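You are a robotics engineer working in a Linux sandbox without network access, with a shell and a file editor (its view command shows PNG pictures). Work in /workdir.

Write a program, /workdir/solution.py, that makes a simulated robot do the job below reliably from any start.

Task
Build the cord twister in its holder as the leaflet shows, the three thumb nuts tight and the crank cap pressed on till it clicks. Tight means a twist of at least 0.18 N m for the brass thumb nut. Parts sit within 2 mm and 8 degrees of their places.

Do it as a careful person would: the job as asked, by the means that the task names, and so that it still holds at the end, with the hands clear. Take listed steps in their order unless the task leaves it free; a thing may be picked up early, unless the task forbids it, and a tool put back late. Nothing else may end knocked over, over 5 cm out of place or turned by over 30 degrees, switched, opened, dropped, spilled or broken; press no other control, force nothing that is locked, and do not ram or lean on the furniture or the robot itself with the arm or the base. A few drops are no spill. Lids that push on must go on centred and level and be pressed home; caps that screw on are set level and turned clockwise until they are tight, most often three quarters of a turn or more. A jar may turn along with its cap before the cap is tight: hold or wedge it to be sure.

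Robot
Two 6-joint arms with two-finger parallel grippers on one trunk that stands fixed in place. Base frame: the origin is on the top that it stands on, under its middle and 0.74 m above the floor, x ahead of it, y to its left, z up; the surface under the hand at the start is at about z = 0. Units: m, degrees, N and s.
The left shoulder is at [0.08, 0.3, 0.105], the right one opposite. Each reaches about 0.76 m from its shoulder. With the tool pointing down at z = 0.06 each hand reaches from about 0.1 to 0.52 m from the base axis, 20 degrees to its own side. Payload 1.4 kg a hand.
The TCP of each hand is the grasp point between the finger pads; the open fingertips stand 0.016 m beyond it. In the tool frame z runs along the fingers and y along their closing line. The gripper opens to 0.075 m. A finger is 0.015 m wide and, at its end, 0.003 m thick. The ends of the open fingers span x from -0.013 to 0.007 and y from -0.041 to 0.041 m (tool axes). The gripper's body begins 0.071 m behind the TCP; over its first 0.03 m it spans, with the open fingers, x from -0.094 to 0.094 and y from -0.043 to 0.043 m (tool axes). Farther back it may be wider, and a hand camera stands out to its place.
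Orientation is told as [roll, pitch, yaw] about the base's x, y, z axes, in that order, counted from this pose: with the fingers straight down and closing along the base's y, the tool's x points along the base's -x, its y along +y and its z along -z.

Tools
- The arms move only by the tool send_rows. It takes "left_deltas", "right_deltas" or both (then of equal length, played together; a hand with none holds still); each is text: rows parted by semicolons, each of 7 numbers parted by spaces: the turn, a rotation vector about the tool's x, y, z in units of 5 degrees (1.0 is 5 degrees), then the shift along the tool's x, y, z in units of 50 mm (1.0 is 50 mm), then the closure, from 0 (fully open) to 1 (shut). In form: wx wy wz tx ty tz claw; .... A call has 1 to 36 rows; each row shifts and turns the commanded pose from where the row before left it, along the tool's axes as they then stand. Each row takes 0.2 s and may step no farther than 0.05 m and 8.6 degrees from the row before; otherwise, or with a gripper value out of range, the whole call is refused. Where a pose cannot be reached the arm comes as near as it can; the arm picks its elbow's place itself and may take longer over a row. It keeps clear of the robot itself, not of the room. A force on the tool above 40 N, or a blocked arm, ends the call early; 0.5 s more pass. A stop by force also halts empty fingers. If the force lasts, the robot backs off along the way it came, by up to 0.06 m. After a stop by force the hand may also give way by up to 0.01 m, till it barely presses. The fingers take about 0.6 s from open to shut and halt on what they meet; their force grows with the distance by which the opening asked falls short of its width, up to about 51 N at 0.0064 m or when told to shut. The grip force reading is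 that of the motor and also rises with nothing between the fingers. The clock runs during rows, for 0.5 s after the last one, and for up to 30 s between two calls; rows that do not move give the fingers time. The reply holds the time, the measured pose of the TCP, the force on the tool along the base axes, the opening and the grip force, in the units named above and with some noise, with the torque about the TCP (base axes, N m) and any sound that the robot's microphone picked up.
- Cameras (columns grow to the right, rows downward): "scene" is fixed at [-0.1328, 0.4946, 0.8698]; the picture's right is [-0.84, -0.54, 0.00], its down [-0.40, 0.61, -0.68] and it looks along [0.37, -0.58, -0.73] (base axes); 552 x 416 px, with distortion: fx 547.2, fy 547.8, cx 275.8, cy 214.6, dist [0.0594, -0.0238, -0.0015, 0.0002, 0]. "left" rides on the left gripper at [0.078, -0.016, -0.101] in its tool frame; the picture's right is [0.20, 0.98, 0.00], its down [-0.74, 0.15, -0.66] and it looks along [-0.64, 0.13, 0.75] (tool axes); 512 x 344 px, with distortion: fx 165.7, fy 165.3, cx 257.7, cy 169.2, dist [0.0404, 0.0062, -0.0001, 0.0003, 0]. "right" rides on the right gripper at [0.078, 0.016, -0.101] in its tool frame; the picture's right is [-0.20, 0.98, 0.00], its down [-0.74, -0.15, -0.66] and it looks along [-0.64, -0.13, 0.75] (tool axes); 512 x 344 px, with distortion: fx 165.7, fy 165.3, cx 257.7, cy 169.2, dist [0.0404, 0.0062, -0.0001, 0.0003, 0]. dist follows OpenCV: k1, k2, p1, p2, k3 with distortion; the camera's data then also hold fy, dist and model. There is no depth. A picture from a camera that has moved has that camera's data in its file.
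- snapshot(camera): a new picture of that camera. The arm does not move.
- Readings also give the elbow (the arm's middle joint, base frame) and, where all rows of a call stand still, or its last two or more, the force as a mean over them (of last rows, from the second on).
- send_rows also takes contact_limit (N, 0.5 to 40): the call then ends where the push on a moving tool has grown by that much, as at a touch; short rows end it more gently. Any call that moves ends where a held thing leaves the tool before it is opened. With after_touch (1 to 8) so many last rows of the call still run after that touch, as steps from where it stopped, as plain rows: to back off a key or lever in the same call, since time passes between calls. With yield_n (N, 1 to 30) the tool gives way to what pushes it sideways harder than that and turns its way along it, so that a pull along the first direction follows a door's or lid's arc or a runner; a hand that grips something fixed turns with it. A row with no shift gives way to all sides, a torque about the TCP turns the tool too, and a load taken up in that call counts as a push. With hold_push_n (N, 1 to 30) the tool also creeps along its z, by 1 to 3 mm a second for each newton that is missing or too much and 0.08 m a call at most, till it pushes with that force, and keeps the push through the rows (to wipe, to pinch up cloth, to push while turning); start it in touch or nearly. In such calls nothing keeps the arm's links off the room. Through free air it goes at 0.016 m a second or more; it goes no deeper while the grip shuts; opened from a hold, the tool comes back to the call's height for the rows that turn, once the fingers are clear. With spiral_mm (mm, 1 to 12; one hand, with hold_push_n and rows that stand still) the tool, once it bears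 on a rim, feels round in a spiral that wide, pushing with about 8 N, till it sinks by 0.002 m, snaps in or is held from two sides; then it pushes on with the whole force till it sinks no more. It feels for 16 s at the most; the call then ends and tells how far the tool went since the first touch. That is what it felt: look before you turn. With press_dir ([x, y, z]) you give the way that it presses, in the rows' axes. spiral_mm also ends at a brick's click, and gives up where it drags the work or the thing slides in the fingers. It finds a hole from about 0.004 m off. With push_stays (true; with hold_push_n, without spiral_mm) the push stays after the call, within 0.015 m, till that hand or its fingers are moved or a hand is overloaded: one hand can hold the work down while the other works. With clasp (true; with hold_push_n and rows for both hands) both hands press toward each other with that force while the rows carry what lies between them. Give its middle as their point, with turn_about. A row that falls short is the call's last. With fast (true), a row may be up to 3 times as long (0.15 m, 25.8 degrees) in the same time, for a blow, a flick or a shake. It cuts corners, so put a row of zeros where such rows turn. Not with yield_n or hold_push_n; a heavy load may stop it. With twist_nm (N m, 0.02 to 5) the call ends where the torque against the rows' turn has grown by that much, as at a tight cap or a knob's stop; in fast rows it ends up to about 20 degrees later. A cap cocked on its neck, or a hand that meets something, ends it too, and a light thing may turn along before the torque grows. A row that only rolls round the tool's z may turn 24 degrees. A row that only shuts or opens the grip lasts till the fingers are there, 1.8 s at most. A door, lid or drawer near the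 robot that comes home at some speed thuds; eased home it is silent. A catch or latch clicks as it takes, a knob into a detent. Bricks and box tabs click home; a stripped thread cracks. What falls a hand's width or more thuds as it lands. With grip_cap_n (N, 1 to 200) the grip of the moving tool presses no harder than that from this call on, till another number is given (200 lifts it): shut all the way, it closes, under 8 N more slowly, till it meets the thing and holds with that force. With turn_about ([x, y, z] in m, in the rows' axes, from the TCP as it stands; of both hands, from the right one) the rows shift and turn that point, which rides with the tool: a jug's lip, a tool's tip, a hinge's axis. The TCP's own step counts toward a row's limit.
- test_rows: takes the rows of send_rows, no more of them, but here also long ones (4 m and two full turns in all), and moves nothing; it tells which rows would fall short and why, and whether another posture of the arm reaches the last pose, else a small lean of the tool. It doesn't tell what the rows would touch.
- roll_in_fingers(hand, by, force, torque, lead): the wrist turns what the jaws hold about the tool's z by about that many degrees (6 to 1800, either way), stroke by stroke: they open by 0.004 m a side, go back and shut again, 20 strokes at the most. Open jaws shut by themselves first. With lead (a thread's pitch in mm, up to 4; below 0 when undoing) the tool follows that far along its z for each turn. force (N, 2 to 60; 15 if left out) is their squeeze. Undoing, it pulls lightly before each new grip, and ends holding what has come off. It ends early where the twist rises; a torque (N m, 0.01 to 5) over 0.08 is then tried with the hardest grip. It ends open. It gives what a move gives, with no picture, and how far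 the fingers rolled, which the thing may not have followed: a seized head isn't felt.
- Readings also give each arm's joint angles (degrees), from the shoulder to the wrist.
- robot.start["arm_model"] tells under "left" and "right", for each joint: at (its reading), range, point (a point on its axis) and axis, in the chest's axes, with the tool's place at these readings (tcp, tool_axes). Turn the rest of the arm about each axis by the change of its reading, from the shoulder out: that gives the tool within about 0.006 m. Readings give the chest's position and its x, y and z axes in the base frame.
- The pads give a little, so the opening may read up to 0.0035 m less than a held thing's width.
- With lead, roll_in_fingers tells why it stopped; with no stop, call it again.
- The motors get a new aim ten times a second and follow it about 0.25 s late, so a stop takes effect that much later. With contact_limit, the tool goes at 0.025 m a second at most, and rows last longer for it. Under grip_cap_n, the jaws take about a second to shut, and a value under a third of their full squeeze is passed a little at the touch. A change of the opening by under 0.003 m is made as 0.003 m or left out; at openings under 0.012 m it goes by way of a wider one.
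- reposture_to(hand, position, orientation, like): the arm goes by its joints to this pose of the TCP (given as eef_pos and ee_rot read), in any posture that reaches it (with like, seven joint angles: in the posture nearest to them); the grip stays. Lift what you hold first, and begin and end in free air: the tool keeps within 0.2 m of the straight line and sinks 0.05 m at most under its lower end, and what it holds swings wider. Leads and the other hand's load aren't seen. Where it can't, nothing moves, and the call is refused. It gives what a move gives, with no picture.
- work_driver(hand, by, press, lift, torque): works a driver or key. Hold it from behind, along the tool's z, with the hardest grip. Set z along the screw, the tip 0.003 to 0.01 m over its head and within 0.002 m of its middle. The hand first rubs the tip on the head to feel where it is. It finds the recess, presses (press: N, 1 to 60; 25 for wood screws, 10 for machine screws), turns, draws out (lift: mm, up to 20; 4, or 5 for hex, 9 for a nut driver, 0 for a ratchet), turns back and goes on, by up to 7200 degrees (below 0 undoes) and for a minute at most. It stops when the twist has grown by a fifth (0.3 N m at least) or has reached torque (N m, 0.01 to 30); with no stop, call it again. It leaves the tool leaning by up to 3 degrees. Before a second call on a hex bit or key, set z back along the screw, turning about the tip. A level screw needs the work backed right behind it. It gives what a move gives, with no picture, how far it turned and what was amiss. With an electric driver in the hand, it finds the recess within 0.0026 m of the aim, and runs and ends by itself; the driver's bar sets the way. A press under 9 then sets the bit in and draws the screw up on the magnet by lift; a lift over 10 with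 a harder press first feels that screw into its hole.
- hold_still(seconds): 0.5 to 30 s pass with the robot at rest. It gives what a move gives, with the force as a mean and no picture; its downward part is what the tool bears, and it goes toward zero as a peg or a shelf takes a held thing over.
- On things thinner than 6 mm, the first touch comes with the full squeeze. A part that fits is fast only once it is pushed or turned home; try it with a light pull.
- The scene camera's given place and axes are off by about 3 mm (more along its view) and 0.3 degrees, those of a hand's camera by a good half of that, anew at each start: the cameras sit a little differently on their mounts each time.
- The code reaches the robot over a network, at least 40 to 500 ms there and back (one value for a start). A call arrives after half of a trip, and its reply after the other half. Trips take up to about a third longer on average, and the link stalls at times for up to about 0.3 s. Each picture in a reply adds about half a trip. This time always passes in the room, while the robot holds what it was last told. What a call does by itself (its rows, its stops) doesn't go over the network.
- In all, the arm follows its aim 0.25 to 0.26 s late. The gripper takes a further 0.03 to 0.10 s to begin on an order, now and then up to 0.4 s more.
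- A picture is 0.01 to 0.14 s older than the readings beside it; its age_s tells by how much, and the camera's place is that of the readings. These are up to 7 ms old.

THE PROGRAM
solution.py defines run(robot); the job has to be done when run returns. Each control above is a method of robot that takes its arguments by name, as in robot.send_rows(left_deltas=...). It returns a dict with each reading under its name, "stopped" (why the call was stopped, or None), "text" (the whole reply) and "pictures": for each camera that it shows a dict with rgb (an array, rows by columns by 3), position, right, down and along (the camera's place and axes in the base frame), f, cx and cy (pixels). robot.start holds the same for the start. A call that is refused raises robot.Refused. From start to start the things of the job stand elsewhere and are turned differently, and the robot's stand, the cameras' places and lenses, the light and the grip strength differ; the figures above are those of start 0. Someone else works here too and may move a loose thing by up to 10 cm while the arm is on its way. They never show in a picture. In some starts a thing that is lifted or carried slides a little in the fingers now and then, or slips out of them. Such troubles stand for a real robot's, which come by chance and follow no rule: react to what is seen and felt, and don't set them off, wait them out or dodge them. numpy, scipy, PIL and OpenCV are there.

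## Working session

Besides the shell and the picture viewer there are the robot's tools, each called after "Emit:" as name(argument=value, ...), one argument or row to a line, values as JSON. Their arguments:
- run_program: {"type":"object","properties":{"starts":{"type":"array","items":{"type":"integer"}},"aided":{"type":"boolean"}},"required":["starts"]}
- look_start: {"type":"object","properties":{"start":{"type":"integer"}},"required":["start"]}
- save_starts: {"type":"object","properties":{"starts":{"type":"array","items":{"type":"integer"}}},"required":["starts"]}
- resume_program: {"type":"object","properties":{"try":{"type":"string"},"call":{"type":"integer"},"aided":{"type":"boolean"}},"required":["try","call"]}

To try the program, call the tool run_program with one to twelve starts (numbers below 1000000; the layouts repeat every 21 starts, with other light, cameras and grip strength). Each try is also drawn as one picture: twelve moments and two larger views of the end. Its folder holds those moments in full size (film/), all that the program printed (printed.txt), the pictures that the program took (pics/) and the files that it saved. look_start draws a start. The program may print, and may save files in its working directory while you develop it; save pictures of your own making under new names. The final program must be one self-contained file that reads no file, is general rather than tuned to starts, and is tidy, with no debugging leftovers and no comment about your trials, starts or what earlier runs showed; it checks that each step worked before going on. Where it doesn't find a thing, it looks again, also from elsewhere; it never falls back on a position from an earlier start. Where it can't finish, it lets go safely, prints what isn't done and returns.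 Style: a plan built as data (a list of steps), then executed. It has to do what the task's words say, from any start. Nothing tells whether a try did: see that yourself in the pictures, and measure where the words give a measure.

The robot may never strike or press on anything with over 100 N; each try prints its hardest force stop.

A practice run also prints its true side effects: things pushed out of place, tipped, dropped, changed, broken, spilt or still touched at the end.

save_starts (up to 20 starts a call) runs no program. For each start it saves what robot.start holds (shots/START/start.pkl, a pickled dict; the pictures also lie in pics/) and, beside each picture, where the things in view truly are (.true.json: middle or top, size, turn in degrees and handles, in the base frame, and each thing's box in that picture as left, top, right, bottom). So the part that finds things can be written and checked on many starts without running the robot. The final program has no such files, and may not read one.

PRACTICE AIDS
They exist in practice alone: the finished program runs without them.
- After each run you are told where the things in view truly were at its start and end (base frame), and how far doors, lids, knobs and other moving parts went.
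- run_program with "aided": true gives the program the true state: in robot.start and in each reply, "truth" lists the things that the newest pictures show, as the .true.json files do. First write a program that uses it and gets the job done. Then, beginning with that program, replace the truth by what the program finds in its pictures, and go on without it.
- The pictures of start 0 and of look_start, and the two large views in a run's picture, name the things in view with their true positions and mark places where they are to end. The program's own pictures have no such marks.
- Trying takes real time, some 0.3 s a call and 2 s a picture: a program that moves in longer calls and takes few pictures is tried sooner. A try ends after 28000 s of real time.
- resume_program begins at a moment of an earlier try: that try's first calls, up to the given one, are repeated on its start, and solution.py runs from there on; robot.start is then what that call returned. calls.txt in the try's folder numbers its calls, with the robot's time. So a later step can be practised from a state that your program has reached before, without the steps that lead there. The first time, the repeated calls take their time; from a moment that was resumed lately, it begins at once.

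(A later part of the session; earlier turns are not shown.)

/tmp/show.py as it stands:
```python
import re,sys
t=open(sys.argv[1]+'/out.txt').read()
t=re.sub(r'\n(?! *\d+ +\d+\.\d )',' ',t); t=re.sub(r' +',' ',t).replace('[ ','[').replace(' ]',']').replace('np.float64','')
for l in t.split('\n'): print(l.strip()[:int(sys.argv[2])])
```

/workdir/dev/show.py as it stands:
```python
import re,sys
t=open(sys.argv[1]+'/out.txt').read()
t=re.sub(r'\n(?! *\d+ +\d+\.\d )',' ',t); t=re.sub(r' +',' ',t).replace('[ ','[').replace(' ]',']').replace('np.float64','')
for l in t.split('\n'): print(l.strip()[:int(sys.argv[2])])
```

```bash
cd /workdir; for s in 25 27 50 33; do echo "=== $s"; python dev/show.py runs/041_start$s 200 | head -40; done
```

```text
=== 25
0 0.0 STEP s0 survey the table cpu0
73 174.4 STEP s1 find the parts cpu18
73 174.4 open_end 0.16
73 174.4 search 34 66s new ['drive[122 122 25] t0 s0.77', 'cover[95 -194 14] t0 s0.83', 'nut[100 51 9] t21 s0.76', 'pinion[-177 291 16] t72 s0.82', 'pinion[-231 231 14] t90 s0.77', 'bush[73 197 13] t0
73 174.4 STEP s2 lift the paddle off parts under it cpu84
73 174.4 cost nut[-34 46 18] t0 s0.60 0 False 20.0
83 223.2 grasp ov0.75 open29.4 f52 [1.6 -0.9 -0.4]
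85 228.5 aside right [2 -331 128] T[1. 1. -0.6] t1
91 247.0 TROUBLE lift the paddle off parts under it: cannot reshape array of size 41549824 into shape (0)
93 258.3 aside right [10 -357 116] T[1.3 -0.5 -0.7] t2
99 277.2 TROUBLE lift the paddle off parts under it: cannot reshape array of size 40501248 into shape (0)
101 287.7 aside right [-13 -418 98] T[1.9 0.3 0.] t1
107 311.3 TROUBLE lift the paddle off parts under it: cannot reshape array of size 43646976 into shape (0)
109 321.0 aside right [15 -388 102] T[2.1 1.6 -0.3] t2
115 341.1 TROUBLE lift the paddle off parts under it: cannot reshape array of size 39583744 into shape (0)
117 351.2 aside right [-9 -402 115] T[1.2 -0. 0.3] t2
123 368.9 TROUBLE lift the paddle off parts under it: cannot reshape array of size 39714816 into shape (0)
125 378.8 aside right [7 -413 98] T[1.9 0.7 0.2] t2
131 400.3 TROUBLE lift the paddle off parts under it: cannot reshape array of size 42336256 into shape (0)
133 409.4 aside right [15 -396 89] T[2.5 1.4 0.5] t2
139 429.5 TROUBLE lift the paddle off parts under it: cannot reshape array of size 44040192 into shape (0)
141 438.9 aside right [-25 -445 103] T[1.8 1.3 -0.] t2
147 460.9 TROUBLE lift the paddle off parts under it: cannot reshape array of size 49414144 into shape (0)
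147 460.9 FAILED it went wrong too often
147 460.9 END False cpu110 rss552
=== 27
0 0.0 STEP s0 survey the table cpu0
73 147.4 STEP s1 find the parts cpu16
73 147.4 open_end 0.00
73 147.4 open_end 0.05
79 193.4 open_end 0.05
79 193.4 inspect spacer[-15 40 24] t0 s0.38 -> cap[-15 39 16] t0 s0.47 T[-0.5 -0.6 -0.8] t0 7s
79 193.4 search 34 91s new ['cover[95 -195 14] t0 s0.79', 'drive[-43 167 24] t36 s0.77', 'pinion[136 -58 16] t72 s0.73', 'pinion[123 127 18] t90 s0.60', 'bush[-62 93 10] t7 s0.78', 'nut[132 35 8] t0 s
88 220.1 search 4 3s new ['spacer[-13 -37 24] t0 s0.50'] missing []
88 220.1 STEP s2 lift the paddle off parts under it cpu113
88 220.1 cost bush[-8 95 9] t0 s0.78 0 False 10.5
98 247.2 grasp ov0.49 open29.4 f58 [-0.2 -0.7 -0.3]
100 252.2 aside left [94 379 91] T[0.5 -1. -0.3] t1
106 265.7 TROUBLE lift the paddle off parts under it: cannot reshape array of size 33816576 into shape (0)
108 274.9 aside left [45 342 147]
114 291.5 TROUBLE lift the paddle off parts under it: cannot reshape array of size 40894464 into shape (0)
116 297.8 aside left [45 354 145]
122 313.9 TROUBLE lift the paddle off parts under it: cannot reshape array of size 38273024 into shape (0)
124 320.3 aside left [-2 376 156]
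130 337.6 TROUBLE lift the paddle off parts under it: cannot reshape array of size 37617664 into shape (0)
132 348.2 aside left [38 358 125]
138 365.8 TROUBLE lift the paddle off parts under it: cannot reshape array of size 38535168 into shape (0)
140 372.1 aside left [37 357 144]
146 388.5 TROUBLE lift the paddle off parts under it: cannot reshape array of size 40763392 into shape (0)
148 399.2 aside left [82 376 111]
154 415.7 TROUBLE lift the paddle off parts under it: cannot reshape array of size 39583744 into shape (0)
156 422.2 aside left [83 370 142]
162 436.1 TROUBLE lift the paddle off parts under it: cannot reshape array of size 38928384 into shape (0)
162 436.1 FAILED it went wrong too often
162 436.1 END False cpu142 rss480
=== 50
0 0.0 STEP s0 survey the table cpu0
73 163.8 STEP s1 find the parts cpu17
73 163.8 open_end 0.06
73 163.8 search 34 73s new ['cover[94 -194 14] t0 s0.81', 'spacer[128 -7 14] t179 s0.89', 'pinion[-20 219 53] t9 s0.66', 'nut[-191 67 8] t0 s0.82', 'nut[99 52 11] t48 s0.76', 'bush[-159 144 9] t0 s0.7
73 163.8 STEP s2 lift the paddle off parts under it cpu90
73 163.8 cost cap[-25 47 16] t0 s0.64 0 False 20.0
83 211.5 grasp ov0.64 open29.4 f58 [0. 0.1 -0.7]
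85 216.3 aside right [11 -334 110]
91 233.8 TROUBLE lift the paddle off parts under it: cannot reshape array of size 37879808 into shape (0)
93 243.9 aside right [-16 -396 120] T[-0.9 0.6 -0.1] t1
99 261.5 TROUBLE lift the paddle off parts under it: cannot reshape array of size 41156608 into shape (0)
101 268.6 aside right [6 -412 107] T[-1. -0.1 0.2] t1
107 286.5 TROUBLE lift the paddle off parts under it: cannot reshape array of size 44040192 into shape (0)
109 294.3 aside right [4 -403 82] T[0. 1.5 -0.4] t1
115 311.6 TROUBLE lift the paddle off parts under it: cannot reshape array of size 35782656 into shape (0)
117 320.3 aside right [27 -378 86] T[-0. 2.3 -0.3] t1
123 340.2 TROUBLE lift the paddle off parts under it: cannot reshape array of size 39583744 into shape (0)
125 347.9 aside right [33 -402 102] T[-0.8 0.9 -0.4] t1
131 366.4 TROUBLE lift the paddle off parts under it: cannot reshape array of size 43515904 into shape (0)
133 374.2 aside right [41 -349 145] T[-0.7 1.3 0.4] t2
139 392.2 TROUBLE lift the paddle off parts under it: cannot reshape array of size 40763392 into shape (0)
141 399.9 aside right [51 -363 146] T[-1.4 0.6 -0.4] t1
147 417.6 TROUBLE lift the paddle off parts under it: cannot reshape array of size 40239104 into shape (0)
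147 417.6 FAILED it went wrong too often
147 417.6 END False cpu118 rss504
=== 33
0 0.0 STEP s0 survey the table cpu0
73 154.5 STEP s1 find the parts cpu16
73 154.5 open_end 0.16
73 154.5 search 34 72s new ['cover[95 -195 13] t0 s0.78', 'nut[-80 -232 16] t0 s0.84', 'spacer[151 -35 14] t0 s0.89', 'drive[120 242 25] t0 s0.79', 'bush[-225 178 9] t0 s0.83', 'pinion[62 141 18] t89 
82 208.6 search 4 3s new ['nut[9 -39 18] t0 s0.82'] missing []
82 208.6 STEP s2 lift the paddle off parts under it cpu94
82 208.6 cost nut[9 -39 18] t0 s0.82 0 False 20.0
91 228.2 grasp ov0.82 open29.4 f59 [0.7 -1.1 -0.7]
93 232.7 aside right [48 -327 140] T[0.7 -0.2 -1.] t1
99 248.0 TROUBLE lift the paddle off parts under it: cannot reshape array of size 40632320 into shape (0)
101 256.3 aside right [37 -325 133] T[0.3 -0.1 -0.8] t2
107 271.5 TROUBLE lift the paddle off parts under it: cannot reshape array of size 42074112 into shape (0)
109 279.8 aside right [36 -333 144] T[0. -0.1 -0.1] t2
115 294.7 TROUBLE lift the paddle off parts under it: cannot reshape array of size 43646976 into shape (0)
117 302.8 aside right [45 -349 114] T[0. -0.3 0.1] t1
123 319.1 TROUBLE lift the paddle off parts under it: cannot reshape array of size 42467328 into shape (0)
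125 326.3 aside right [41 -346 110] T[0.6 0.4 -0.4] t2
131 342.1 TROUBLE lift the paddle off parts under it: cannot reshape array of size 40501248 into shape (0)
133 350.9 aside right [22 -360 103] T[-0.4 -0.1 -0.3] t2
139 367.3 TROUBLE lift the paddle off parts under it: cannot reshape array of size 45088768 into shape (0)
141 376.1 aside right [-25 -360 87] T[-0.5 -0.1 0.2] t2
147 390.6 TROUBLE lift the paddle off parts under it: cannot reshape array of size 39190528 into shape (0)
149 398.6 aside right [-28 -329 121] T[0.4 1.1 -0.7] t1
155 414.5 TROUBLE lift the paddle off parts under it: cannot reshape array of size 45875200 into shape (0)
155 414.5 FAILED it went wrong too often
155 414.5 END False cpu120 rss519
```

```bash
cd /workdir; for s in 36 38 39 40 41; do echo "=== $s"; python dev/show.py runs/041_start$s 170 | grep -v 'reshape\|aside' | cut -c1-170 | head -42; done
```

```text
=== 36
0 0.0 STEP s0 survey the table cpu0
74 171.2 STEP s1 find the parts cpu16
74 171.2 open_end 0.14
74 171.2 search 34 88s new ['drive[65 110 21] t0 s0.72', 'nut[149 -80 8] t0 s0.85', 'bush[136 -2 9] t0 s0.86', 'cover[90 -291 12] t5 s0.85', 'pinion[121 117 18] t89 s0.62
83 226.0 search 4 3s new ['nut[-28 -12 18] t0 s0.65'] missing []
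83 226.0 STEP s2 lift the paddle off parts under it cpu109
83 226.0 cost nut[-28 -12 18] t0 s0.65 0 False 20.0
92 248.0 grasp ov0.78 open29.2 f60 [0.2 -0.1 -0.5]
156 464.0 FAILED it went wrong too often
156 464.0 END False cpu136 rss519
=== 38
0 0.0 STEP s0 survey the table cpu0
75 150.1 STEP s1 find the parts cpu15
75 150.1 open_end -0.06
83 206.1 open_end 0.25
83 206.1 inspect cap[-5 351 6] t179 s0.31 -> None None 7s
83 206.1 search 34 99s new ['cover[95 -195 13] t0 s0.83', 'pinion[-38 130 18] t89 s0.70', 'nut[-60 -108 12] t44 s0.87', 'spacer[117 40 14] t0 s0.92', 'bush[149 71 9] t0 s
92 229.7 open_end 0.00
92 229.7 open_end 0.09
96 251.9 open_end 0.01
101 270.0 open_end -0.18
101 270.0 inspect cap[-55 -12 16] t0 s0.46 -> cap[-54 -13 16] t179 s0.47 T[-0.5 -0.5 -0.8] t0 8s
101 270.0 search 4 18s new ['nut[8 -17 18] t0 s0.81', 'cap[-54 -13 16] t179 s0.47'] missing []
101 270.0 STEP s2 lift the paddle off parts under it cpu134
101 270.0 cost nut[8 -17 18] t0 s0.81 0 False 20.0
110 296.9 grasp ov0.57 open29.4 f55 [1.2 -0.7 -0.5]
174 483.1 FAILED it went wrong too often
174 483.1 END False cpu165 rss542
=== 39
0 0.0 STEP s0 survey the table cpu0
73 168.3 STEP s1 find the parts cpu16
73 168.3 open_end 0.14
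73 168.3 open_end 0.00
73 168.3 open_end 0.01
81 222.0 inspect spacer[-7 99 7] t89 s0.38 -> None None 6s
81 222.0 search 34 101s new ['cover[95 -195 13] t0 s0.83', 'nut[145 -25 8] t0 s0.84', 'pinion[-22 102 17] t76 s0.65', 'pinion[-193 20 16] t73 s0.80', 'spacer[-151 -301 14
90 248.4 open_end 0.14
90 248.4 open_end 0.00
90 248.4 open_end 0.06
92 270.4 open_end -0.17
96 283.0 open_end -0.15
96 283.0 inspect spacer[-43 -12 17] t90 s0.36 -> None None 7s
96 283.0 search 4 22s new ['nut[-14 10 18] t0 s0.71'] missing ['spacer']
102 301.0 open_end 0.11
102 301.0 open_end 0.01
102 301.0 open_end 0.00
102 301.0 open_end 0.19
106 319.1 open_end 0.00
110 335.0 inspect spacer[-152 -281 14] t179 s0.44 -> None None 4s
110 335.0 search 3 11s new [] missing ['spacer']
116 350.9 open_end 0.12
116 350.9 open_end 0.19
116 350.9 search 3 5s new [] missing ['spacer']
122 370.3 open_end 0.04
122 370.3 open_end 0.09
122 370.3 open_end -0.07
122 370.3 open_end 0.04
122 370.3 search 3 6s new [] missing ['spacer']
129 399.6 open_end 0.00
129 399.6 open_end 0.09
129 399.6 open_end 0.00
138 439.4 inspect spacer[2 102 7] t89 s0.31 -> None None 5s
138 439.4 search 3 16s new [] missing ['spacer']
144 455.7 open_end -0.07
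144 455.7 open_end 0.00
144 455.7 search 3 3s new [] missing ['spacer']
150 475.5 open_end 0.00
150 475.5 open_end 0.02
154 491.9 inspect spacer[-28 101 7] t89 s0.39 -> None None 1s
154 491.9 search 3 8s new [] missing ['spacer']
161 512.5 open_end -0.05
=== 40
0 0.0 STEP s0 survey the table cpu0
73 173.2 STEP s1 find the parts cpu17
73 173.2 open_end 0.00
73 173.2 open_end 0.00
73 173.2 open_end 0.01
73 173.2 search 34 98s new ['cover[94 -195 14] t0 s0.83', 'nut[135 13 8] t0 s0.84', 'drive[104 149 26] t0 s0.73', 'spacer[141 -62 14] t0 s0.88', 'pinion[-199 63 14] t89 s
82 234.3 open_end 0.03
82 234.3 open_end 0.00
82 234.3 open_end 0.00
88 271.4 inspect spacer[-22 -2 17] t90 s0.35 -> None None 6s
88 271.4 search 4 19s new ['nut[4 10 18] t0 s0.71'] missing ['spacer']
95 296.0 open_end 0.02
104 332.0 inspect spacer[24 -89 14] t0 s0.30 -> None None 5s
104 332.0 search 3 12s new [] missing ['spacer']
110 347.4 open_end 0.00
110 347.4 open_end 0.02
110 347.4 open_end 0.14
110 347.4 search 3 8s new [] missing ['spacer']
120 385.4 inspect spacer[-115 -160 32] t2 s0.32 -> None None 3s
120 385.4 search 3 8s new [] missing ['spacer']
126 406.9 open_end 0.04
126 406.9 open_end 0.00
135 445.2 inspect spacer[-85 14 25] t84 s0.37 -> None None 6s
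135 445.2 search 3 12s new [] missing ['spacer']
142 468.8 open_end 0.34
142 468.8 search 3 4s new [] missing ['spacer']
148 488.6 open_end 0.18
148 488.6 open_end -0.03
152 510.2 open_end -0.02
156 527.6 open_end 0.06
156 527.6 inspect spacer[-188 46 19] t76 s0.35 -> None None 6s
156 527.6 search 3 17s new [] missing ['spacer']
162 548.6 open_end 0.00
162 548.6 open_end 0.00
162 548.6 open_end 0.05
162 548.6 open_end 0.14
162 548.6 open_end 0.06
162 548.6 search 3 7s new [] missing ['spacer']
169 577.7 open_end 0.08
169 577.7 open_end -0.02
169 577.7 search 3 6s new [] missing ['spacer']
175 599.2 open_end 0.06
=== 41
0 0.0 STEP s0 survey the table cpu0
73 156.8 STEP s1 find the parts cpu20
73 156.8 open_end 0.13
73 156.8 open_end 0.06
73 156.8 open_end 0.00
82 220.1 inspect spacer[28 -82 17] t89 s0.35 -> None None 6s
82 220.1 search 34 96s new ['cover[78 -172 13] t0 s0.77', 'pinion[-16 157 54] t2 s0.68', 'pinion[123 134 18] t89 s0.64', 'nut[-19 69 18] t0 s0.70', 'nut[-103 -96 16] t0 s
91 251.2 open_end 0.11
91 251.2 open_end 0.11
91 251.2 open_end 0.04
91 251.2 open_end 0.03
95 275.4 inspect spacer[-86 7 73] t0 s0.36 -> None None 2s
95 275.4 search 4 12s new [] missing ['spacer']
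106 309.9 open_end 0.17
110 326.1 open_end 0.04
110 326.1 inspect spacer[-84 95 13] t107 s0.32 -> None None 5s
110 326.1 search 3 11s new [] missing ['spacer']
116 344.3 search 3 3s new [] missing ['spacer']
122 360.9 open_end 0.06
126 377.8 open_end -0.02
130 390.2 open_end -0.06
130 390.2 inspect spacer[-82 -21 35] t33 s0.34 -> None None 7s
130 390.2 search 3 11s new [] missing ['spacer']
136 406.4 open_end 0.01
136 406.4 search 3 3s new [] missing ['spacer']
142 422.1 open_end 0.04
142 422.1 search 3 3s new [] missing ['spacer']
148 438.4 open_end 0.00
148 438.4 open_end -0.15
148 438.4 open_end 0.15
156 470.1 inspect spacer[-108 107 7] t89 s0.36 -> None None 6s
156 470.1 search 3 15s new [] missing ['spacer']
162 490.2 open_end 0.00
162 490.2 search 3 6s new [] missing ['spacer']
168 513.2 open_end -0.02
168 513.2 open_end 0.04
168 513.2 search 3 8s new [] missing ['spacer']
174 536.1 open_end 0.03
174 536.1 open_end 0.02
174 536.1 search 3 8s new [] missing ['spacer']
180 561.8 open_end -0.08
180 561.8 search 3 5s new [] missing ['spacer']
```

```bash
cd /workdir; python dev/show.py runs/041_start47 150 | grep -v '  miss\| miss ' | head -150
```

```text
0 0.0 STEP s0 survey the table cpu0
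74 155.9 STEP s1 find the parts cpu16
74 155.9 open_end 0.00
74 155.9 open_end 0.04
74 155.9 open_end -0.06
74 155.9 search 34 78s new ['cover[95 -195 14] t0 s0.82', 'nut[51 -92 12] t56 s0.63', 'drive[137 99 22] t0 s0.74', 'bush[147 22 9] t0 s0.81', 'nut[-17
83 211.6 open_end 0.08
83 211.6 open_end 0.00
83 211.6 open_end 0.02
83 211.6 open_end 0.00
87 232.7 open_end 0.06
92 252.7 inspect cap[-7 79 45] t94 s0.35 -> None None 5s
92 252.7 search 4 17s new [] missing ['cap']
100 276.1 search 3 4s new [] missing ['cap']
106 293.5 open_end 0.00
106 293.5 open_end 0.00
106 293.5 search 3 8s new [] missing ['cap']
112 316.8 open_end 0.06
112 316.8 open_end 0.00
112 316.8 open_end 0.13
112 316.8 search 3 6s new [] missing ['cap']
118 334.7 open_end -0.01
118 334.7 open_end 0.17
122 351.2 open_end -0.07
126 362.1 open_end 0.11
126 362.1 inspect cap[115 108 9] t152 s0.43 -> None None 5s
126 362.1 search 3 10s new [] missing ['cap']
133 387.2 open_end 0.04
133 387.2 open_end -0.01
133 387.2 open_end 0.02
137 405.8 open_end 0.09
141 415.4 open_end 0.03
141 415.4 inspect cap[67 -92 7] t103 s0.31 -> None None 6s
141 415.4 search 3 17s new [] missing ['cap']
147 430.9 open_end -0.37
147 430.9 open_end 0.07
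147 430.9 open_end 0.01
151 448.8 open_end 0.28
156 467.6 open_end 0.23
156 467.6 inspect cap[-222 2 6] t179 s0.35 -> None None 6s
156 467.6 search 3 14s new [] missing ['cap']
162 486.1 open_end 0.00
162 486.1 open_end 0.00
162 486.1 open_end 0.04
162 486.1 open_end 0.03
162 486.1 open_end 0.01
166 504.6 open_end 0.08
170 520.8 open_end 0.28
170 520.8 inspect cap[152 120 8] t90 s0.42 -> None None 6s
170 520.8 search 3 11s new [] missing ['cap']
176 538.2 open_end 0.00
176 538.2 open_end 0.00
176 538.2 open_end 0.07
176 538.2 search 3 10s new [] missing ['cap']
182 561.2 open_end 0.02
182 561.2 open_end 0.00
190 594.6 open_end -0.23
190 594.6 inspect cap[-224 16 7] t28 s0.44 -> None None 7s
190 594.6 search 3 13s new [] missing ['cap']
197 623.4 open_end 0.03
197 623.4 open_end 0.11
197 623.4 search 3 10s new [] missing ['cap']
203 645.8 search 3 9s new [] missing ['cap']
210 679.2 open_end 0.00
210 679.2 open_end -0.02
210 679.2 open_end 0.00
210 679.2 search 3 7s new [] missing ['cap']
216 700.4 open_end 0.03
220 715.9 open_end -0.17
224 725.4 open_end -0.29
224 725.4 inspect cap[196 285 8] t89 s0.33 -> None None 4s
224 725.4 search 3 7s new [] missing ['cap']
231 754.2 open_end 0.07
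231 754.2 open_end 0.00
231 754.2 open_end 0.00
231 754.2 open_end 0.15
231 754.2 open_end 0.09
235 774.2 open_end 0.16
240 793.9 open_end -0.02
240 793.9 inspect cap[-156 -217 6] t0 s0.31 -> None None 4s
240 793.9 search 3 14s new [] missing ['cap']
246 813.1 search 3 2s new [] missing ['cap']
246 813.1 STEP s2 lift the paddle off parts under it cpu264
256 832.4 grasp ov0.18 open29.4 f60 [0.1 0.4 -0.5]
258 836.9 aside right [-3 -348 111] T[1.4 -0.6 -0.3] t1
264 851.9 open_end 0.00
264 851.9 open_end 0.20
264 851.9 search 3 4s new ['cap[32 -6 16] t0 s0.77'] missing []
264 851.9 open_end 0.20
264 851.9 STEP s3 clear the holder cpu271
268 867.4 inspect nut[51 -92 12] t56 s0.63 -> nut[52 -92 13] t54 s0.74 T[0.6 0.6 0.4] t54 2s
272 878.2 inspect spacer[56 79 24] t0 s0.60 -> spacer[57 80 24] t179 s0.65 T[0.3 1.1 -0.1] t0 1s
276 890.7 open_end 0.16
276 890.7 inspect cap[32 -6 16] t0 s0.77 -> cap[32 -6 16] t0 s0.77 T[-0.5 -1. -0.8] t0 1s
276 890.7 cost nut[52 -92 13] t54 s0.74 0 True 20.0
276 890.7 cost cap[32 -6 16] t0 s0.77 0 True 20.0
276 890.7 PLAN cap[32 -6 16] t0 s0.77 left c-0.0 g16 o30 [-0. -0. 21.] leans 0 0 to [15 222 44] t0 relay 2s
285 908.5 grasp ov0.85 open14.6 f60 [0.3 -0.3 -0.]
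288 914.6 measure [-0.3 -0.1 0. 0. -0.4 0.] sd [0.8 0.6 1.2] off [0. 0. 0.] T[-0.5 0.4 -1.1] t0 0s
294 921.3 laid cap[14 223 50] t1 s0.72 True T[-1.7 -0. -0.9] t0
294 921.3 cost nut[52 -92 13] t54 s0.74 0 True 20.0
294 921.3 PLAN nut[52 -92 13] t54 s0.74 left c0.7 g26 o40 [14. -0. 16.] leans 24 14 to [21 171 57] t90 relay 1s
305 953.2 inspect nut[52 -92 13] t54 s0.74 -> nut[51 -93 12] t54 s0.65 T[-0.1 -0. -0.1] t54 3s
305 953.2 TROUBLE clear the holder: a brass thumb nut was not seen where it had been
305 953.2 cost nut[51 -93 12] t54 s0.65 0 True 20.0
305 953.2 PLAN nut[51 -93 12] t54 s0.65 left c0.7 g26 o40 [14. -0. 16.] leans 24 14 to [17 174 57] t90 relay 1s
313 970.7 grasp ov0.74 open24.6 f60 [0.5 0.1 0.1]
316 976.7 measure [-0.4 0. -0.2 -0. -0.1 0.] sd [0.3 0.5 1.4] off [0. 0. 0.] T[-0.4 2. 1.4] t89 0s
322 983.2 laid nut[17 163 57] t89 s0.81 True T[-2.4 -0.2 -0.4] t90
322 983.2 STEP s4 paddle in its holder cpu289
325 992.6 measure [0.4 0.5 0.5 0.1 0.4 -0.1] sd [0.6 0.5 0.3] off [0. 0. 0.] 0s
345 1023.0 PADDLE True [-0.1 0.1 0. 0. 0. 0.1] [] 3s
345 1023.0 STEP s5 bush 1 cpu293
345 1023.0 PLAN bush[147 21 9] t0 s0.81 right c3.1 g17 o31 [-0. -0. 26.] leans 0 0 to [36 0 51] t0 direct 1s
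354 1039.7 grasp ov0.74 open15.6 f60 [0.9 -1.6 -0.]
354 1039.7 TROUBLE bush 1: out of the right arm's reach
357 1049.5 measure [-6.2 0.2 4.2 0. -20.4 0.] sd [1. 1.6 2.5] off [0. 0. 0.] T[0.6 -2.1 -6.9] t0 0s
363 1056.9 laid bush[-174 -122 9] t5 s0.80 True T[-1.1 -0.3 0.3] t0
363 1056.9 PLAN bush[-174 -122 9] t5 s0.80 right c0.9 g17 o31 [-0. -0. 26.] leans 5 0 to [36 0 51] t0 direct 1s
373 1074.3 grasp ov0.75 open15.8 f60 [-0. -1.1 -0.]
374 1075.8 HOME h374
376 1083.2 measure [-0.2 -0. 0.4 -0.1 -1.7 -0.] sd [0.6 0.7 1.1] off [-0.6 0.9 0.3] T[-0.2 0.3 0.5] t2 0s
389 1097.7 confirm ov0.88 T[-0.1 1.1 0.3] t0
389 1097.7 STEP s6 bush 2 cpu296
389 1097.7 PLAN bush[-266 67 9] t0 s0.75 left c1.0 g17 o31 [-7. -0. 24.] leans 37 37 to [-149 167 0] t0 relay 5s
398 1118.7 grasp ov0.86 open15.4 f60 [-2.2 -0.1 0.]
401 1127.6 measure [-0.2 -0.1 -1.5 -0. -0.4 -0.] sd [0.5 0.6 1.6] off [-0.1 -0.2 -0.1] T[-0. 0.9 1.3] t1 0s
407 1134.4 laid bush[-150 170 9] t5 s0.91 True T[0.5 2.2 0.4] t0
407 1134.4 PLAN bush[-150 170 9] t5 s0.91 left c0.9 g17 o31 [-0. -0. 26.] leans 5 0 to [-18 31 51] t0 direct 1s
416 1145.5 grasp ov0.66 open15.6 f60 [0.9 -1.5 -0.1]
417 1147.2 HOME h417
419 1150.1 measure [-0.4 0.2 0.1 -0. -2.5 0.] sd [0.7 0.6 1.1] off [0.4 -0.4 0.1] T[1.3 -0.4 -0.4] t6 0s
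467 1223.9 measure [0.9 0.1 0.5 -0. 1.8 -0.] sd [0.7 0.5 1.2] off [-0.1 -1.2 -0.4] T[1.6 0.3 -1.2] t4 0s
480 1238.6 confirm ov0.86 T[1.1 -0.8 0.3] t0
480 1238.6 STEP s7 bush 3 cpu306
480 1238.6 PLAN bush[-212 169 9] t0 s0.74 right c0.9 g17 o31 [-0. -0. 26.] leans 0 0 to [-18 -31 51] t0 direct 1s
490 1258.2 grasp ov0.77 open15.6 f60 [-0.3 -0.3 -0.]
491 1259.7 HOME h491
493 1263.4 measure [0.2 0.1 0.2 0. -0.6 -0.] sd [0.6 0.5 1.] off [0.2 0.6 -0.1] T[1.7 0. -1.7] t1 0s
506 1277.6 confirm ov0.87 T[0.9 0.8 0.3] t0
506 1277.6 STEP s8 pinion 1 cpu308
506 1277.6 PLAN pinion[-235 7 16] t72 s0.77 right c-0.4 g28 o42 [-38. -0. 30.] leans 15 5 to [-190 125 3] t73 relay 3s
515 1291.5 grasp ov0.90 open25.6 f60 [-1.3 -0.2 -1.1]
518 1296.8 measure [-0.1 -0.5 0.4 0.3 -1.2 0.6] sd [0.2 0.8 0.9] off [0.3 -0.4 0.3] T[-0.2 0.2 -1.2] t75 0s
524 1303.5 laid pinion[-190 86 16] t71 s0.77 True T[1.5 -0.2 0.5] t74
524 1303.5 PLAN pinion[-190 86 16] t71 s0.77 left c1.8 g28 o42 [32. -0. 41.] leans 26 45 to [36 0 32] t0 direct 0s
533 1321.2 grasp ov0.83 open25.8 f60 [-0.9 1.4 -1.4]
534 1322.9 HOME h534
536 1328.8 measure [1. -1.3 0. 0.6 0.1 -0.6] sd [0.9 0.2 0.3] off [-0.7 -0.9 -0.2] T[1.4 -0. -0.7] t5 0s
559 1361.5 confirm ov0.58 T[-0.1 -0. -0.1] t0
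```

```bash
cd /workdir; python dev/show.py runs/041_start47 160 | awk '$1>=560' | grep -v ' miss ' | head -90
```

```text
568 1374.4 grasp ov0.75 open26.4 f61 [0.8 -1.5 1.5]
569 1376.1 HOME h569
571 1381.9 measure [1.5 0.2 -0.9 -0.1 3.5 0.2] sd [1.7 0.7 0.2] off [0. -0.1 -0.2] T[2.4 -1.3 0.7] t1 0s
581 1398.8 stir [9.6 2. 1.] [1.2 -1.2 9.8]
584 1405.3 stir [0. 2. 1.] [2.7 -1.4 1.9]
589 1409.6 confirm ov0.32 T[-0. -0.8 -0.1] t0
589 1409.6 TROUBLE pinion 2: a pinion spindle was not seen in its seat
597 1437.1 inspect pinion[-18 31 75] t0 s0.47 -> pinion[-18 32 77] t1 s0.68 T[-0.3 -0.7 1.3] t0 9s
597 1437.1 STEP s10 pinion 3 cpu325
597 1437.1 PLAN pinion[71 160 18] t89 s0.64 left c0.2 g28 o42 [-38. -0. 30.] leans 22 5 to [-148 31 3] t73 relay 3s
608 1473.7 inspect pinion[71 160 18] t89 s0.64 -> pinion[69 158 18] t89 s0.65 T[-1.2 -1.1 -0.] t90 8s
608 1473.7 TROUBLE pinion 3: a pinion spindle was not seen where it had been
608 1473.7 PLAN pinion[69 158 18] t89 s0.65 left c-0.2 g28 o42 [-38. -0. 28.] leans 22 5 to [-157 197 3] t73 relay 3s
616 1493.2 grasp ov0.53 open26.4 f60 [-1.4 0.1 -0.2]
619 1499.6 measure [-1.1 -0.5 0.4 -0. 1.7 -0.1] sd [0.6 0.6 0.9] off [0. 0. -0.] T[-1. -1.7 1.1] t73 0s
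625 1509.3 laid pinion[-186 172 16] t67 s0.47 False T[-7.3 -11.9 -0.8] t73
629 1516.6 inspect pinion[-186 172 16] t67 s0.47 -> pinion[-180 185 16] t72 s0.84 T[0. 0.2 0.9] t73 4s
629 1516.6 PLAN pinion[-180 185 16] t72 s0.84 right c0.4 g28 o42 [-32. -0. 37.] leans 20 52 to [-18 -31 32] t0 direct 0s
639 1538.0 grasp ov0.90 open26.4 f60 [-1. 0. -1.1]
640 1539.4 HOME h640
642 1545.5 measure [0.2 0.1 1.2 0. 1.4 0.] sd [0.7 1.5 1.5] off [0. 0.1 0.] T[0.5 1.4 0.6] t2 0s
661 1569.7 confirm ov0.84 T[1. 0.9 -0.1] t0
661 1569.7 STEP s11 drive gear cpu346
665 1582.1 inspect drive[138 99 22] t0 s0.74 -> drive[137 101 21] t0 s0.82 T[-0.9 1.2 -0.6] t0 3s
667 1588.2 phase pinion 3.6 0.89
667 1588.2 phase pinion -8.8 0.75
667 1588.2 phase pinion -3.9 0.90
676 1600.8 grasp ov0.70 open12.0 f60 [1.4 -0.2 0.]
677 1602.2 sweep 0 -9 -9.3 [1.3 -0.1 -0.1] tw 0.01 op12.0
678 1603.1 sweep -9 -10 -9.9 [0.9 0.8 0.6] tw 0.05 op12.0
683 1610.2 phase pinion -6.9 0.91
683 1610.2 phase pinion -9.4 0.88
683 1610.2 phase pinion -3.4 0.92
683 1610.2 PLAN drive[137 101 21] t0 s0.82 left c0.1 g10 o24 [-17. -0. 52.] leans 22 22 to [0 0 51] t0 direct 0s
693 1626.2 grasp ov0.82 open8.4 f60 [0.6 -4. 0.1]
694 1627.7 HOME h694
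697 1637.9 measure [1.2 -1. 2.5 0. -0.6 0.] sd [0.9 0.4 1.6] off [0.2 0. -0.1] T[0.9 0.5 -2.8] t2 0s
698 1637.9 phase drive -4.7 0.27
714 1653.0 confirm ov0.73 T[0.1 0. 0.] t0
714 1653.0 STEP s12 spacer 1 cpu352
714 1653.0 PLAN NONE spacer[-195 -258 14] t0 s0.79 direct 7s
714 1653.0 PLAN spacer[-50 -125 22] t0 s0.69 right c-0.0 g14 o28 [-4. -0. 28.] leans 14 14 to [26 45 59] t0 direct 0s
724 1678.6 grasp ov0.83 open12.8 f60 [-1.5 0.2 0.]
725 1680.1 HOME h725
728 1689.0 measure [-0. 0.1 0.3 -0. -0.3 -0.] sd [0.5 0.5 1.5] off [-0.4 1.3 0.4] T[0.5 0.7 -0.3] t1 0s
744 1708.3 confirm ov0.63 T[-0. 0. -0.1] t0
744 1708.3 STEP s13 spacer 2 cpu360
744 1708.3 PLAN NONE spacer[-195 -258 14] t0 s0.79 direct 6s
744 1708.3 PLAN spacer[58 80 24] t0 s0.65 right c0.6 g14 o28 [3. -0. 30.] leans 7 7 to [26 -45 59] t0 direct 1s
753 1729.7 grasp ov0.79 open12.6 f60 [0.6 -1.3 0.]
754 1731.2 HOME h754
756 1734.5 measure [-0.4 0.2 -0.2 -0.1 -0.6 0.] sd [0.8 0.4 0.9] off [0. 0.6 -0.4] T[0.5 0.1 -0.6] t0 0s
772 1753.5 confirm ov0.76 T[1. 1. -0.1] t0
772 1753.5 STEP s14 spacer 3 cpu369
772 1753.5 PLAN NONE spacer[-195 -258 14] t0 s0.79 direct 5s
772 1753.5 cost spacer[-195 -258 14] t0 s0.79 1 False 20.0
772 1753.5 cost spacer[-195 -258 14] t0 s0.79 0 False 20.0
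772 1753.5 SHOVE spacer[-195 -258 14] t0 s0.79 None 3s
772 1753.5 TROUBLE spacer 3: a spacer cannot be reached where it lies
772 1753.5 PLAN NONE spacer[-195 -258 14] t0 s0.79 direct 5s
772 1753.5 cost spacer[-195 -258 14] t0 s0.79 1 False 20.0
772 1753.5 cost spacer[-195 -258 14] t0 s0.79 0 False 20.0
772 1753.5 SHOVE spacer[-195 -258 14] t0 s0.79 None 3s
772 1753.5 TROUBLE spacer 3: a spacer cannot be reached where it lies
772 1753.5 PLAN NONE spacer[-195 -258 14] t0 s0.79 direct 4s
772 1753.5 cost spacer[-195 -258 14] t0 s0.79 1 False 20.0
772 1753.5 cost spacer[-195 -258 14] t0 s0.79 0 False 20.0
772 1753.5 SHOVE spacer[-195 -258 14] t0 s0.79 None 4s
772 1753.5 TROUBLE spacer 3: a spacer cannot be reached where it lies
772 1753.5 PLAN NONE spacer[-195 -258 14] t0 s0.79 direct 6s
772 1753.5 cost spacer[-195 -258 14] t0 s0.79 1 False 20.0
772 1753.5 cost spacer[-195 -258 14] t0 s0.79 0 False 20.0
772 1753.5 SHOVE spacer[-195 -258 14] t0 s0.79 None 4s
772 1753.5 TROUBLE spacer 3: a spacer cannot be reached where it lies
772 1753.5 PLAN NONE spacer[-195 -258 14] t0 s0.79 direct 5s
772 1753.5 cost spacer[-195 -258 14] t0 s0.79 1 False 20.0
772 1753.5 cost spacer[-195 -258 14] t0 s0.79 0 False 20.0
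772 1753.5 SHOVE spacer[-195 -258 14] t0 s0.79 None 3s
772 1753.5 TROUBLE spacer 3: a spacer cannot be reached where it lies
772 1753.5 PLAN NONE spacer[-195 -258 14] t0 s0.79 direct 4s
772 1753.5 cost spacer[-195 -258 14] t0 s0.79 1 False 20.0
772 1753.5 cost spacer[-195 -258 14] t0 s0.79 0 False 20.0
772 1753.5 SHOVE spacer[-195 -258 14] t0 s0.79 None 3s
772 1753.5 TROUBLE spacer 3: a spacer cannot be reached where it lies
772 1753.5 PLAN NONE spacer[-195 -258 14] t0 s0.79 direct 5s
772 1753.5 cost spacer[-195 -258 14] t0 s0.79 1 False 20.0
772 1753.5 cost spacer[-195 -258 14] t0 s0.79 0 False 20.0
772 1753.5 SHOVE spacer[-195 -258 14] t0 s0.79 None 4s
772 1753.5 TROUBLE spacer 3: a spacer cannot be reached where it lies
772 1753.5 PLAN NONE spacer[-195 -258 14] t0 s0.79 direct 7s
```

```bash
cd /workdir; python dev/show.py runs/041_start32 150 | grep -v ' miss \|open_end\| search 3 ' | head -120
```

```text
0 0.0 STEP s0 survey the table cpu0
75 173.6 STEP s1 find the parts cpu18
84 239.0 inspect spacer[-85 4 17] t90 s0.40 -> None None 9s
84 239.0 search 34 92s new ['cover[95 -195 14] t0 s0.81', 'crank[-13 -139 34] t0 s0.56', 'pinion[135 -50 16] t72 s0.69', 'pinion[176 163 16] t73 s0.51
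100 302.1 inspect spacer[-41 -15 18] t88 s0.35 -> None None 6s
100 302.1 search 4 16s new [] missing ['spacer']
116 358.3 inspect spacer[-87 -5 17] t89 s0.37 -> None None 6s
148 461.1 inspect spacer[172 -152 7] t90 s0.39 -> None None 5s
163 525.5 inspect spacer[209 280 7] t90 s0.41 -> None None 1s
186 621.0 inspect spacer[-49 -312 19] t89 s0.34 -> None None 3s
200 672.6 inspect spacer[115 -323 7] t89 s0.34 -> None None 6s
207 700.1 inspect spacer[212 301 7] t89 s0.31 -> None None 0s
229 793.7 inspect spacer[-57 -314 13] t64 s0.43 -> None None 4s
236 819.3 STEP s2 lift the paddle off parts under it cpu272
243 839.3 grasp ov0.30 open29.4 f53 [1.4 -1.1 -0.6]
245 843.9 aside right [-2 -354 108]
251 857.9 STEP s3 clear the holder cpu283
255 881.6 inspect crank[-13 -139 34] t0 s0.56 -> crank[-12 -139 34] t0 s0.73 T[0.6 1.1 -0.3] t0 4s
263 911.7 inspect pinion[176 163 16] t73 s0.51 -> pinion[176 162 16] t73 s0.55 T[1. -0.4 -1.1] t80 8s
267 928.3 inspect nut[-220 -32 8] t0 s0.62 -> nut[-221 -34 8] t0 s0.82 T[-1. -0.5 0.] t0 1s
267 928.3 cost pinion[135 -52 16] t73 s0.67 0 True 20.0
267 928.3 cost nut[-17 44 18] t0 s0.84 0 True 20.0
267 928.3 cost spacer[-37 -1 24] t0 s0.66 0 True 20.0
267 928.3 cost crank[-12 -139 34] t0 s0.73 0 False 6.2
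267 928.3 cost crank[-12 -139 34] t0 s0.73 0 True 6.4
267 928.3 PLAN spacer[-37 -1 24] t0 s0.66 left c-0.7 g14 o28 [-2. -0. 29.] leans 7 7 to [-200 137 0] t0 relay 3s
276 953.3 grasp ov0.80 open12.6 f53 [0.3 1.6 0.]
279 959.7 measure [0.4 -0.1 1. 0.1 0.2 0.] sd [0.5 0.5 1.4] off [0. 0. 0.] T[-0.3 -0.5 -2.1] t0 0s
285 967.3 laid spacer[-199 139 14] t0 s0.71 True T[-0.3 1.2 -0.2] t0
285 967.3 cost pinion[135 -52 16] t73 s0.67 0 True 20.0
285 967.3 cost nut[-17 44 18] t0 s0.84 0 True 20.0
285 967.3 cost crank[-12 -139 34] t0 s0.73 0 False 6.2
285 967.3 cost crank[-12 -139 34] t0 s0.73 0 True 6.4
285 967.3 PLAN nut[-17 44 18] t0 s0.84 left c-0.4 g26 o40 [-0. -0. 23.] leans 0 0 to [15 222 44] t0 relay 2s
292 982.1 grasp ov0.93 open24.8 f53 [-0.1 2.3 0.]
295 987.6 measure [-0.6 -0.5 0.5 -0.1 -0.7 -0.] sd [0.7 0.3 1.] off [0. 0. 0.] T[-0.1 0.2 -0.] t1 0s
301 995.2 laid nut[14 221 52] t1 s0.87 True T[-0.8 -1. -0.2] t0
301 995.2 cost pinion[135 -52 16] t73 s0.67 0 True 20.0
301 995.2 cost crank[-12 -139 34] t0 s0.73 0 False 6.2
301 995.2 cost crank[-12 -139 34] t0 s0.73 0 True 6.4
301 995.2 PLAN pinion[135 -52 16] t73 s0.67 left c1.5 g28 o36 [-38. -0. 30.] leans 28 22 to [-166 -13 14] t90 relay 1s
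309 1007.4 grasp ov0.92 open26.6 f53 [-0.7 -1.9 0.8]
312 1014.4 measure [-0.7 0.2 -0.7 -0.1 -2.1 -0.3] sd [0.5 0.7 0.9] off [0. 0. 0.] T[-1.2 -0.7 2.] t89 0s
318 1021.7 laid pinion[-185 27 14] t88 s0.85 True T[0.6 -0.4 -0.8] t90
318 1021.7 cost crank[-12 -139 34] t0 s0.73 0 False 6.2
318 1021.7 cost crank[-12 -139 34] t0 s0.73 0 True 6.4
318 1021.7 STEP s4 paddle in its holder cpu312
321 1030.3 measure [2.3 0.1 0.4 0.2 1.8 0.9] sd [1.1 0.6 0.4] off [0. 0. 0.] 0s
365 1105.9 TROUBLE a paddle did not find its seat
374 1122.6 PADDLE False [-4.9 -0.6 2.9 0.1 4.1 1.] [] 4s
374 1122.6 TROUBLE paddle in its holder: the paddle does not sit in its holder
380 1145.2 PADDLE False [-4.4 -0.5 3. 0. 4.1 0.9] [] 5s
389 1162.6 grasp ov0.90 open29.4 f53 [-0.5 1. -0.5]
392 1166.0 measure [-0.1 -0.7 -0.2 0.3 0.1 0.2] sd [1.1 0.6 0.4] off [0. 0. 0.] 0s
422 1215.9 PADDLE False [1.5 -3.7 2.8 -3.1 -1. -0.5] [] 4s
422 1215.9 TROUBLE paddle in its holder: the paddle does not sit in its holder
428 1232.3 PADDLE False [1.1 -3.4 2.9 -2.9 -0.9 -0.3] [] 5s
437 1249.2 grasp ov0.90 open29.4 f52 [0.4 -0.7 0.]
440 1252.7 measure [1.7 -0.5 -1.2 0.4 1.5 0.] sd [0.9 0.6 0.4] off [0. 0. 0.] 0s
484 1327.7 TROUBLE a paddle did not find its seat
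493 1346.0 PADDLE False [1.3 -4.2 2.9 -3. -1. -0.5] [] 5s
493 1346.0 TROUBLE paddle in its holder: the paddle does not sit in its holder
499 1371.6 PADDLE False [1.4 -3.9 2.9 -3.1 -1.1 -0.4] [] 5s
508 1391.0 grasp ov0.90 open29.4 f53 [0.4 1. -0.1]
511 1394.1 measure [-0.5 -0.2 0. 0.4 -0.3 -0.1] sd [0.8 0.6 0.3] off [0. 0. 0.] 0s
556 1471.1 TROUBLE a paddle did not find its seat
565 1491.3 PADDLE False [2.7 -4.8 2.8 -3.1 -1.1 -0.8] [] 4s
565 1491.3 TROUBLE paddle in its holder: the paddle does not sit in its holder
571 1508.3 PADDLE False [2.1 -4.1 3.1 -3.2 -1.1 -0.5] [] 5s
580 1525.3 grasp ov0.90 open29.4 f53 [0.6 -0.2 -0.]
583 1528.3 measure [-1.1 -0. 0.7 0.3 0.1 -0.2] sd [0.9 0.6 0.3] off [0. 0. 0.] 0s
629 1607.2 TROUBLE a paddle did not find its seat
638 1627.5 PADDLE True [0.9 -0.7 0. 0. 0. -0.] [] 5s
638 1627.5 STEP s5 bush 1 cpu362
638 1627.5 PLAN bush[-162 145 9] t0 s0.74 right c0.9 g17 o31 [-0. -0. 26.] leans 0 0 to [36 0 51] t0 direct 1s
647 1645.5 grasp ov0.72 open15.8 f53 [0.3 0.4 -0.]
648 1647.2 HOME h648
650 1653.7 measure [-0.6 0.1 -0.4 -0.1 -1.1 -0.] sd [0.4 0.7 1.1] off [-0.4 0.6 0.2] T[-0.7 0.2 0.] t0 0s
699 1737.1 measure [-0.3 0.1 0.2 -0.1 -1. -0.] sd [0.4 0.7 1.1] off [1.1 -0.5 -0.3] T[0.7 0.4 0.2] t1 0s
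746 1816.7 measure [0.1 -0.2 -0. -0. 0.4 -0.] sd [0.6 0.9 1.2] off [0.4 0.3 -0.4] T[0.6 0. -0.3] t2 0s
790 1892.0 TROUBLE bush 1: a brass bush did not find its seat
793 1901.0 measure [-0.3 0. 0. -0. -1.6 0.] sd [0.7 0.5 1.1] off [0.6 -0.6 0.] T[0.5 0.6 -0.9] t1 0s
799 1908.1 laid bush[-148 -130 9] t0 s0.47 False T[-0.5 1.7 -0.] t0
803 1920.6 inspect bush[-148 -130 9] t0 s0.47 -> bush[-148 -131 9] t0 s0.78 T[-0.4 0.6 0.2] t0 2s
803 1920.6 PLAN bush[-148 -131 9] t0 s0.78 right c0.9 g17 o31 [-0. -0. 26.] leans 0 0 to [36 0 51] t0 direct 1s
812 1934.8 grasp ov0.72 open15.8 f53 [1. 0.2 -0.]
813 1936.6 HOME h813
815 1939.9 measure [-0.5 0.1 0.1 -0.1 -1.1 0.] sd [0.4 0.7 1.1] off [0.7 -0.1 -0.1] T[0.9 0.1 0.6] t1 0s
863 2022.1 measure [-0.3 -0.1 0.4 0. -1.1 0.] sd [0.4 0.7 1.1] off [0.6 -0.4 -0.1] T[0.4 -0.4 -0.1] t1 0s
912 2105.0 measure [-0.3 0.1 0.3 -0. -0.4 -0.] sd [0.4 0.7 1.1] off [1.4 -0.8 -0.1] T[0.3 0.8 -0.5] t2 0s
956 2180.7 TROUBLE bush 1: a brass bush did not find its seat
959 2189.2 measure [-0.3 0. 0.2 0. -1.7 0.] sd [0.7 0.4 1.2] off [0.8 -1. -0.2] T[-0.2 0.2 -1.4] t2 0s
965 2196.7 laid bush[-182 -105 9] t2 s0.73 True T[-1. 0.2 0.1] t0
965 2196.7 PLAN bush[-173 -161 9] t0 s0.73 right c2.7 g17 o31 [-4. -0. 28.] leans 14 14 to [36 0 51] t0 direct 1s
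974 2209.2 grasp ov0.66 open15.6 f53 [0.4 0.4 -0.]
975 2210.9 HOME h975
977 2218.7 measure [0. 0. 0.5 0. -1.7 0.] sd [0.6 0.5 1.4] off [0.7 -0.8 0.1] T[-0.3 0.4 0.3] t0 0s
998 2251.0 confirm ov0.88 T[-0.9 -0.1 0.3] t0
998 2251.0 STEP s6 bush 2 cpu383
998 2251.0 PLAN bush[-182 -105 9] t2 s0.73 right c0.8 g17 o31 [-0. -0. 26.] leans 2 0 to [-18 31 51] t0 direct 1s
1007 2268.3 grasp ov0.67 open15.7 f53 [1. 1.8 -0.1]
1008 2270.1 HOME h1008
1010 2275.8 measure [1.2 -0.2 2.8 -0. -1.3 -0.] sd [0.5 0.9 1.2] off [0.1 -0.9 -0.2] T[-0.5 2.9 -2.9] t90 0s
1058 2357.0 measure [0.3 -1.3 -0.1 -0.1 -2.3 -0.] sd [0.4 0.8 1.3] off [-0.9 0.1 -0.1] T[0.8 2.2 -2.6] t90 0s
1106 2439.2 measure [0.9 -0.9 -0.3 -0. 0.8 -0.] sd [0.4 0.7 1.3] off [0.2 -0.4 -0.1] T[2.3 1.4 -2.3] t89 0s
1151 2516.5 TROUBLE bush 2: a brass bush did not find its seat
1151 2516.5 TROUBLE bush 2: out of the right arm's reach
1151 2516.5 TROUBLE bush 2: out of the right arm's reach
1151 2516.5 TROUBLE bush 2: out of the right arm's reach
1151 2516.5 TROUBLE bush 2: out of the right arm's reach
1151 2516.5 TROUBLE bush 2: out of the right arm's reach
1151 2516.5 TROUBLE bush 2: out of the right arm's reach
1151 2516.5 TROUBLE bush 2: out of the right arm's reach
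1151 2516.5 FAILED it went wrong too often
1151 2516.5 END False cpu392 rss257
```

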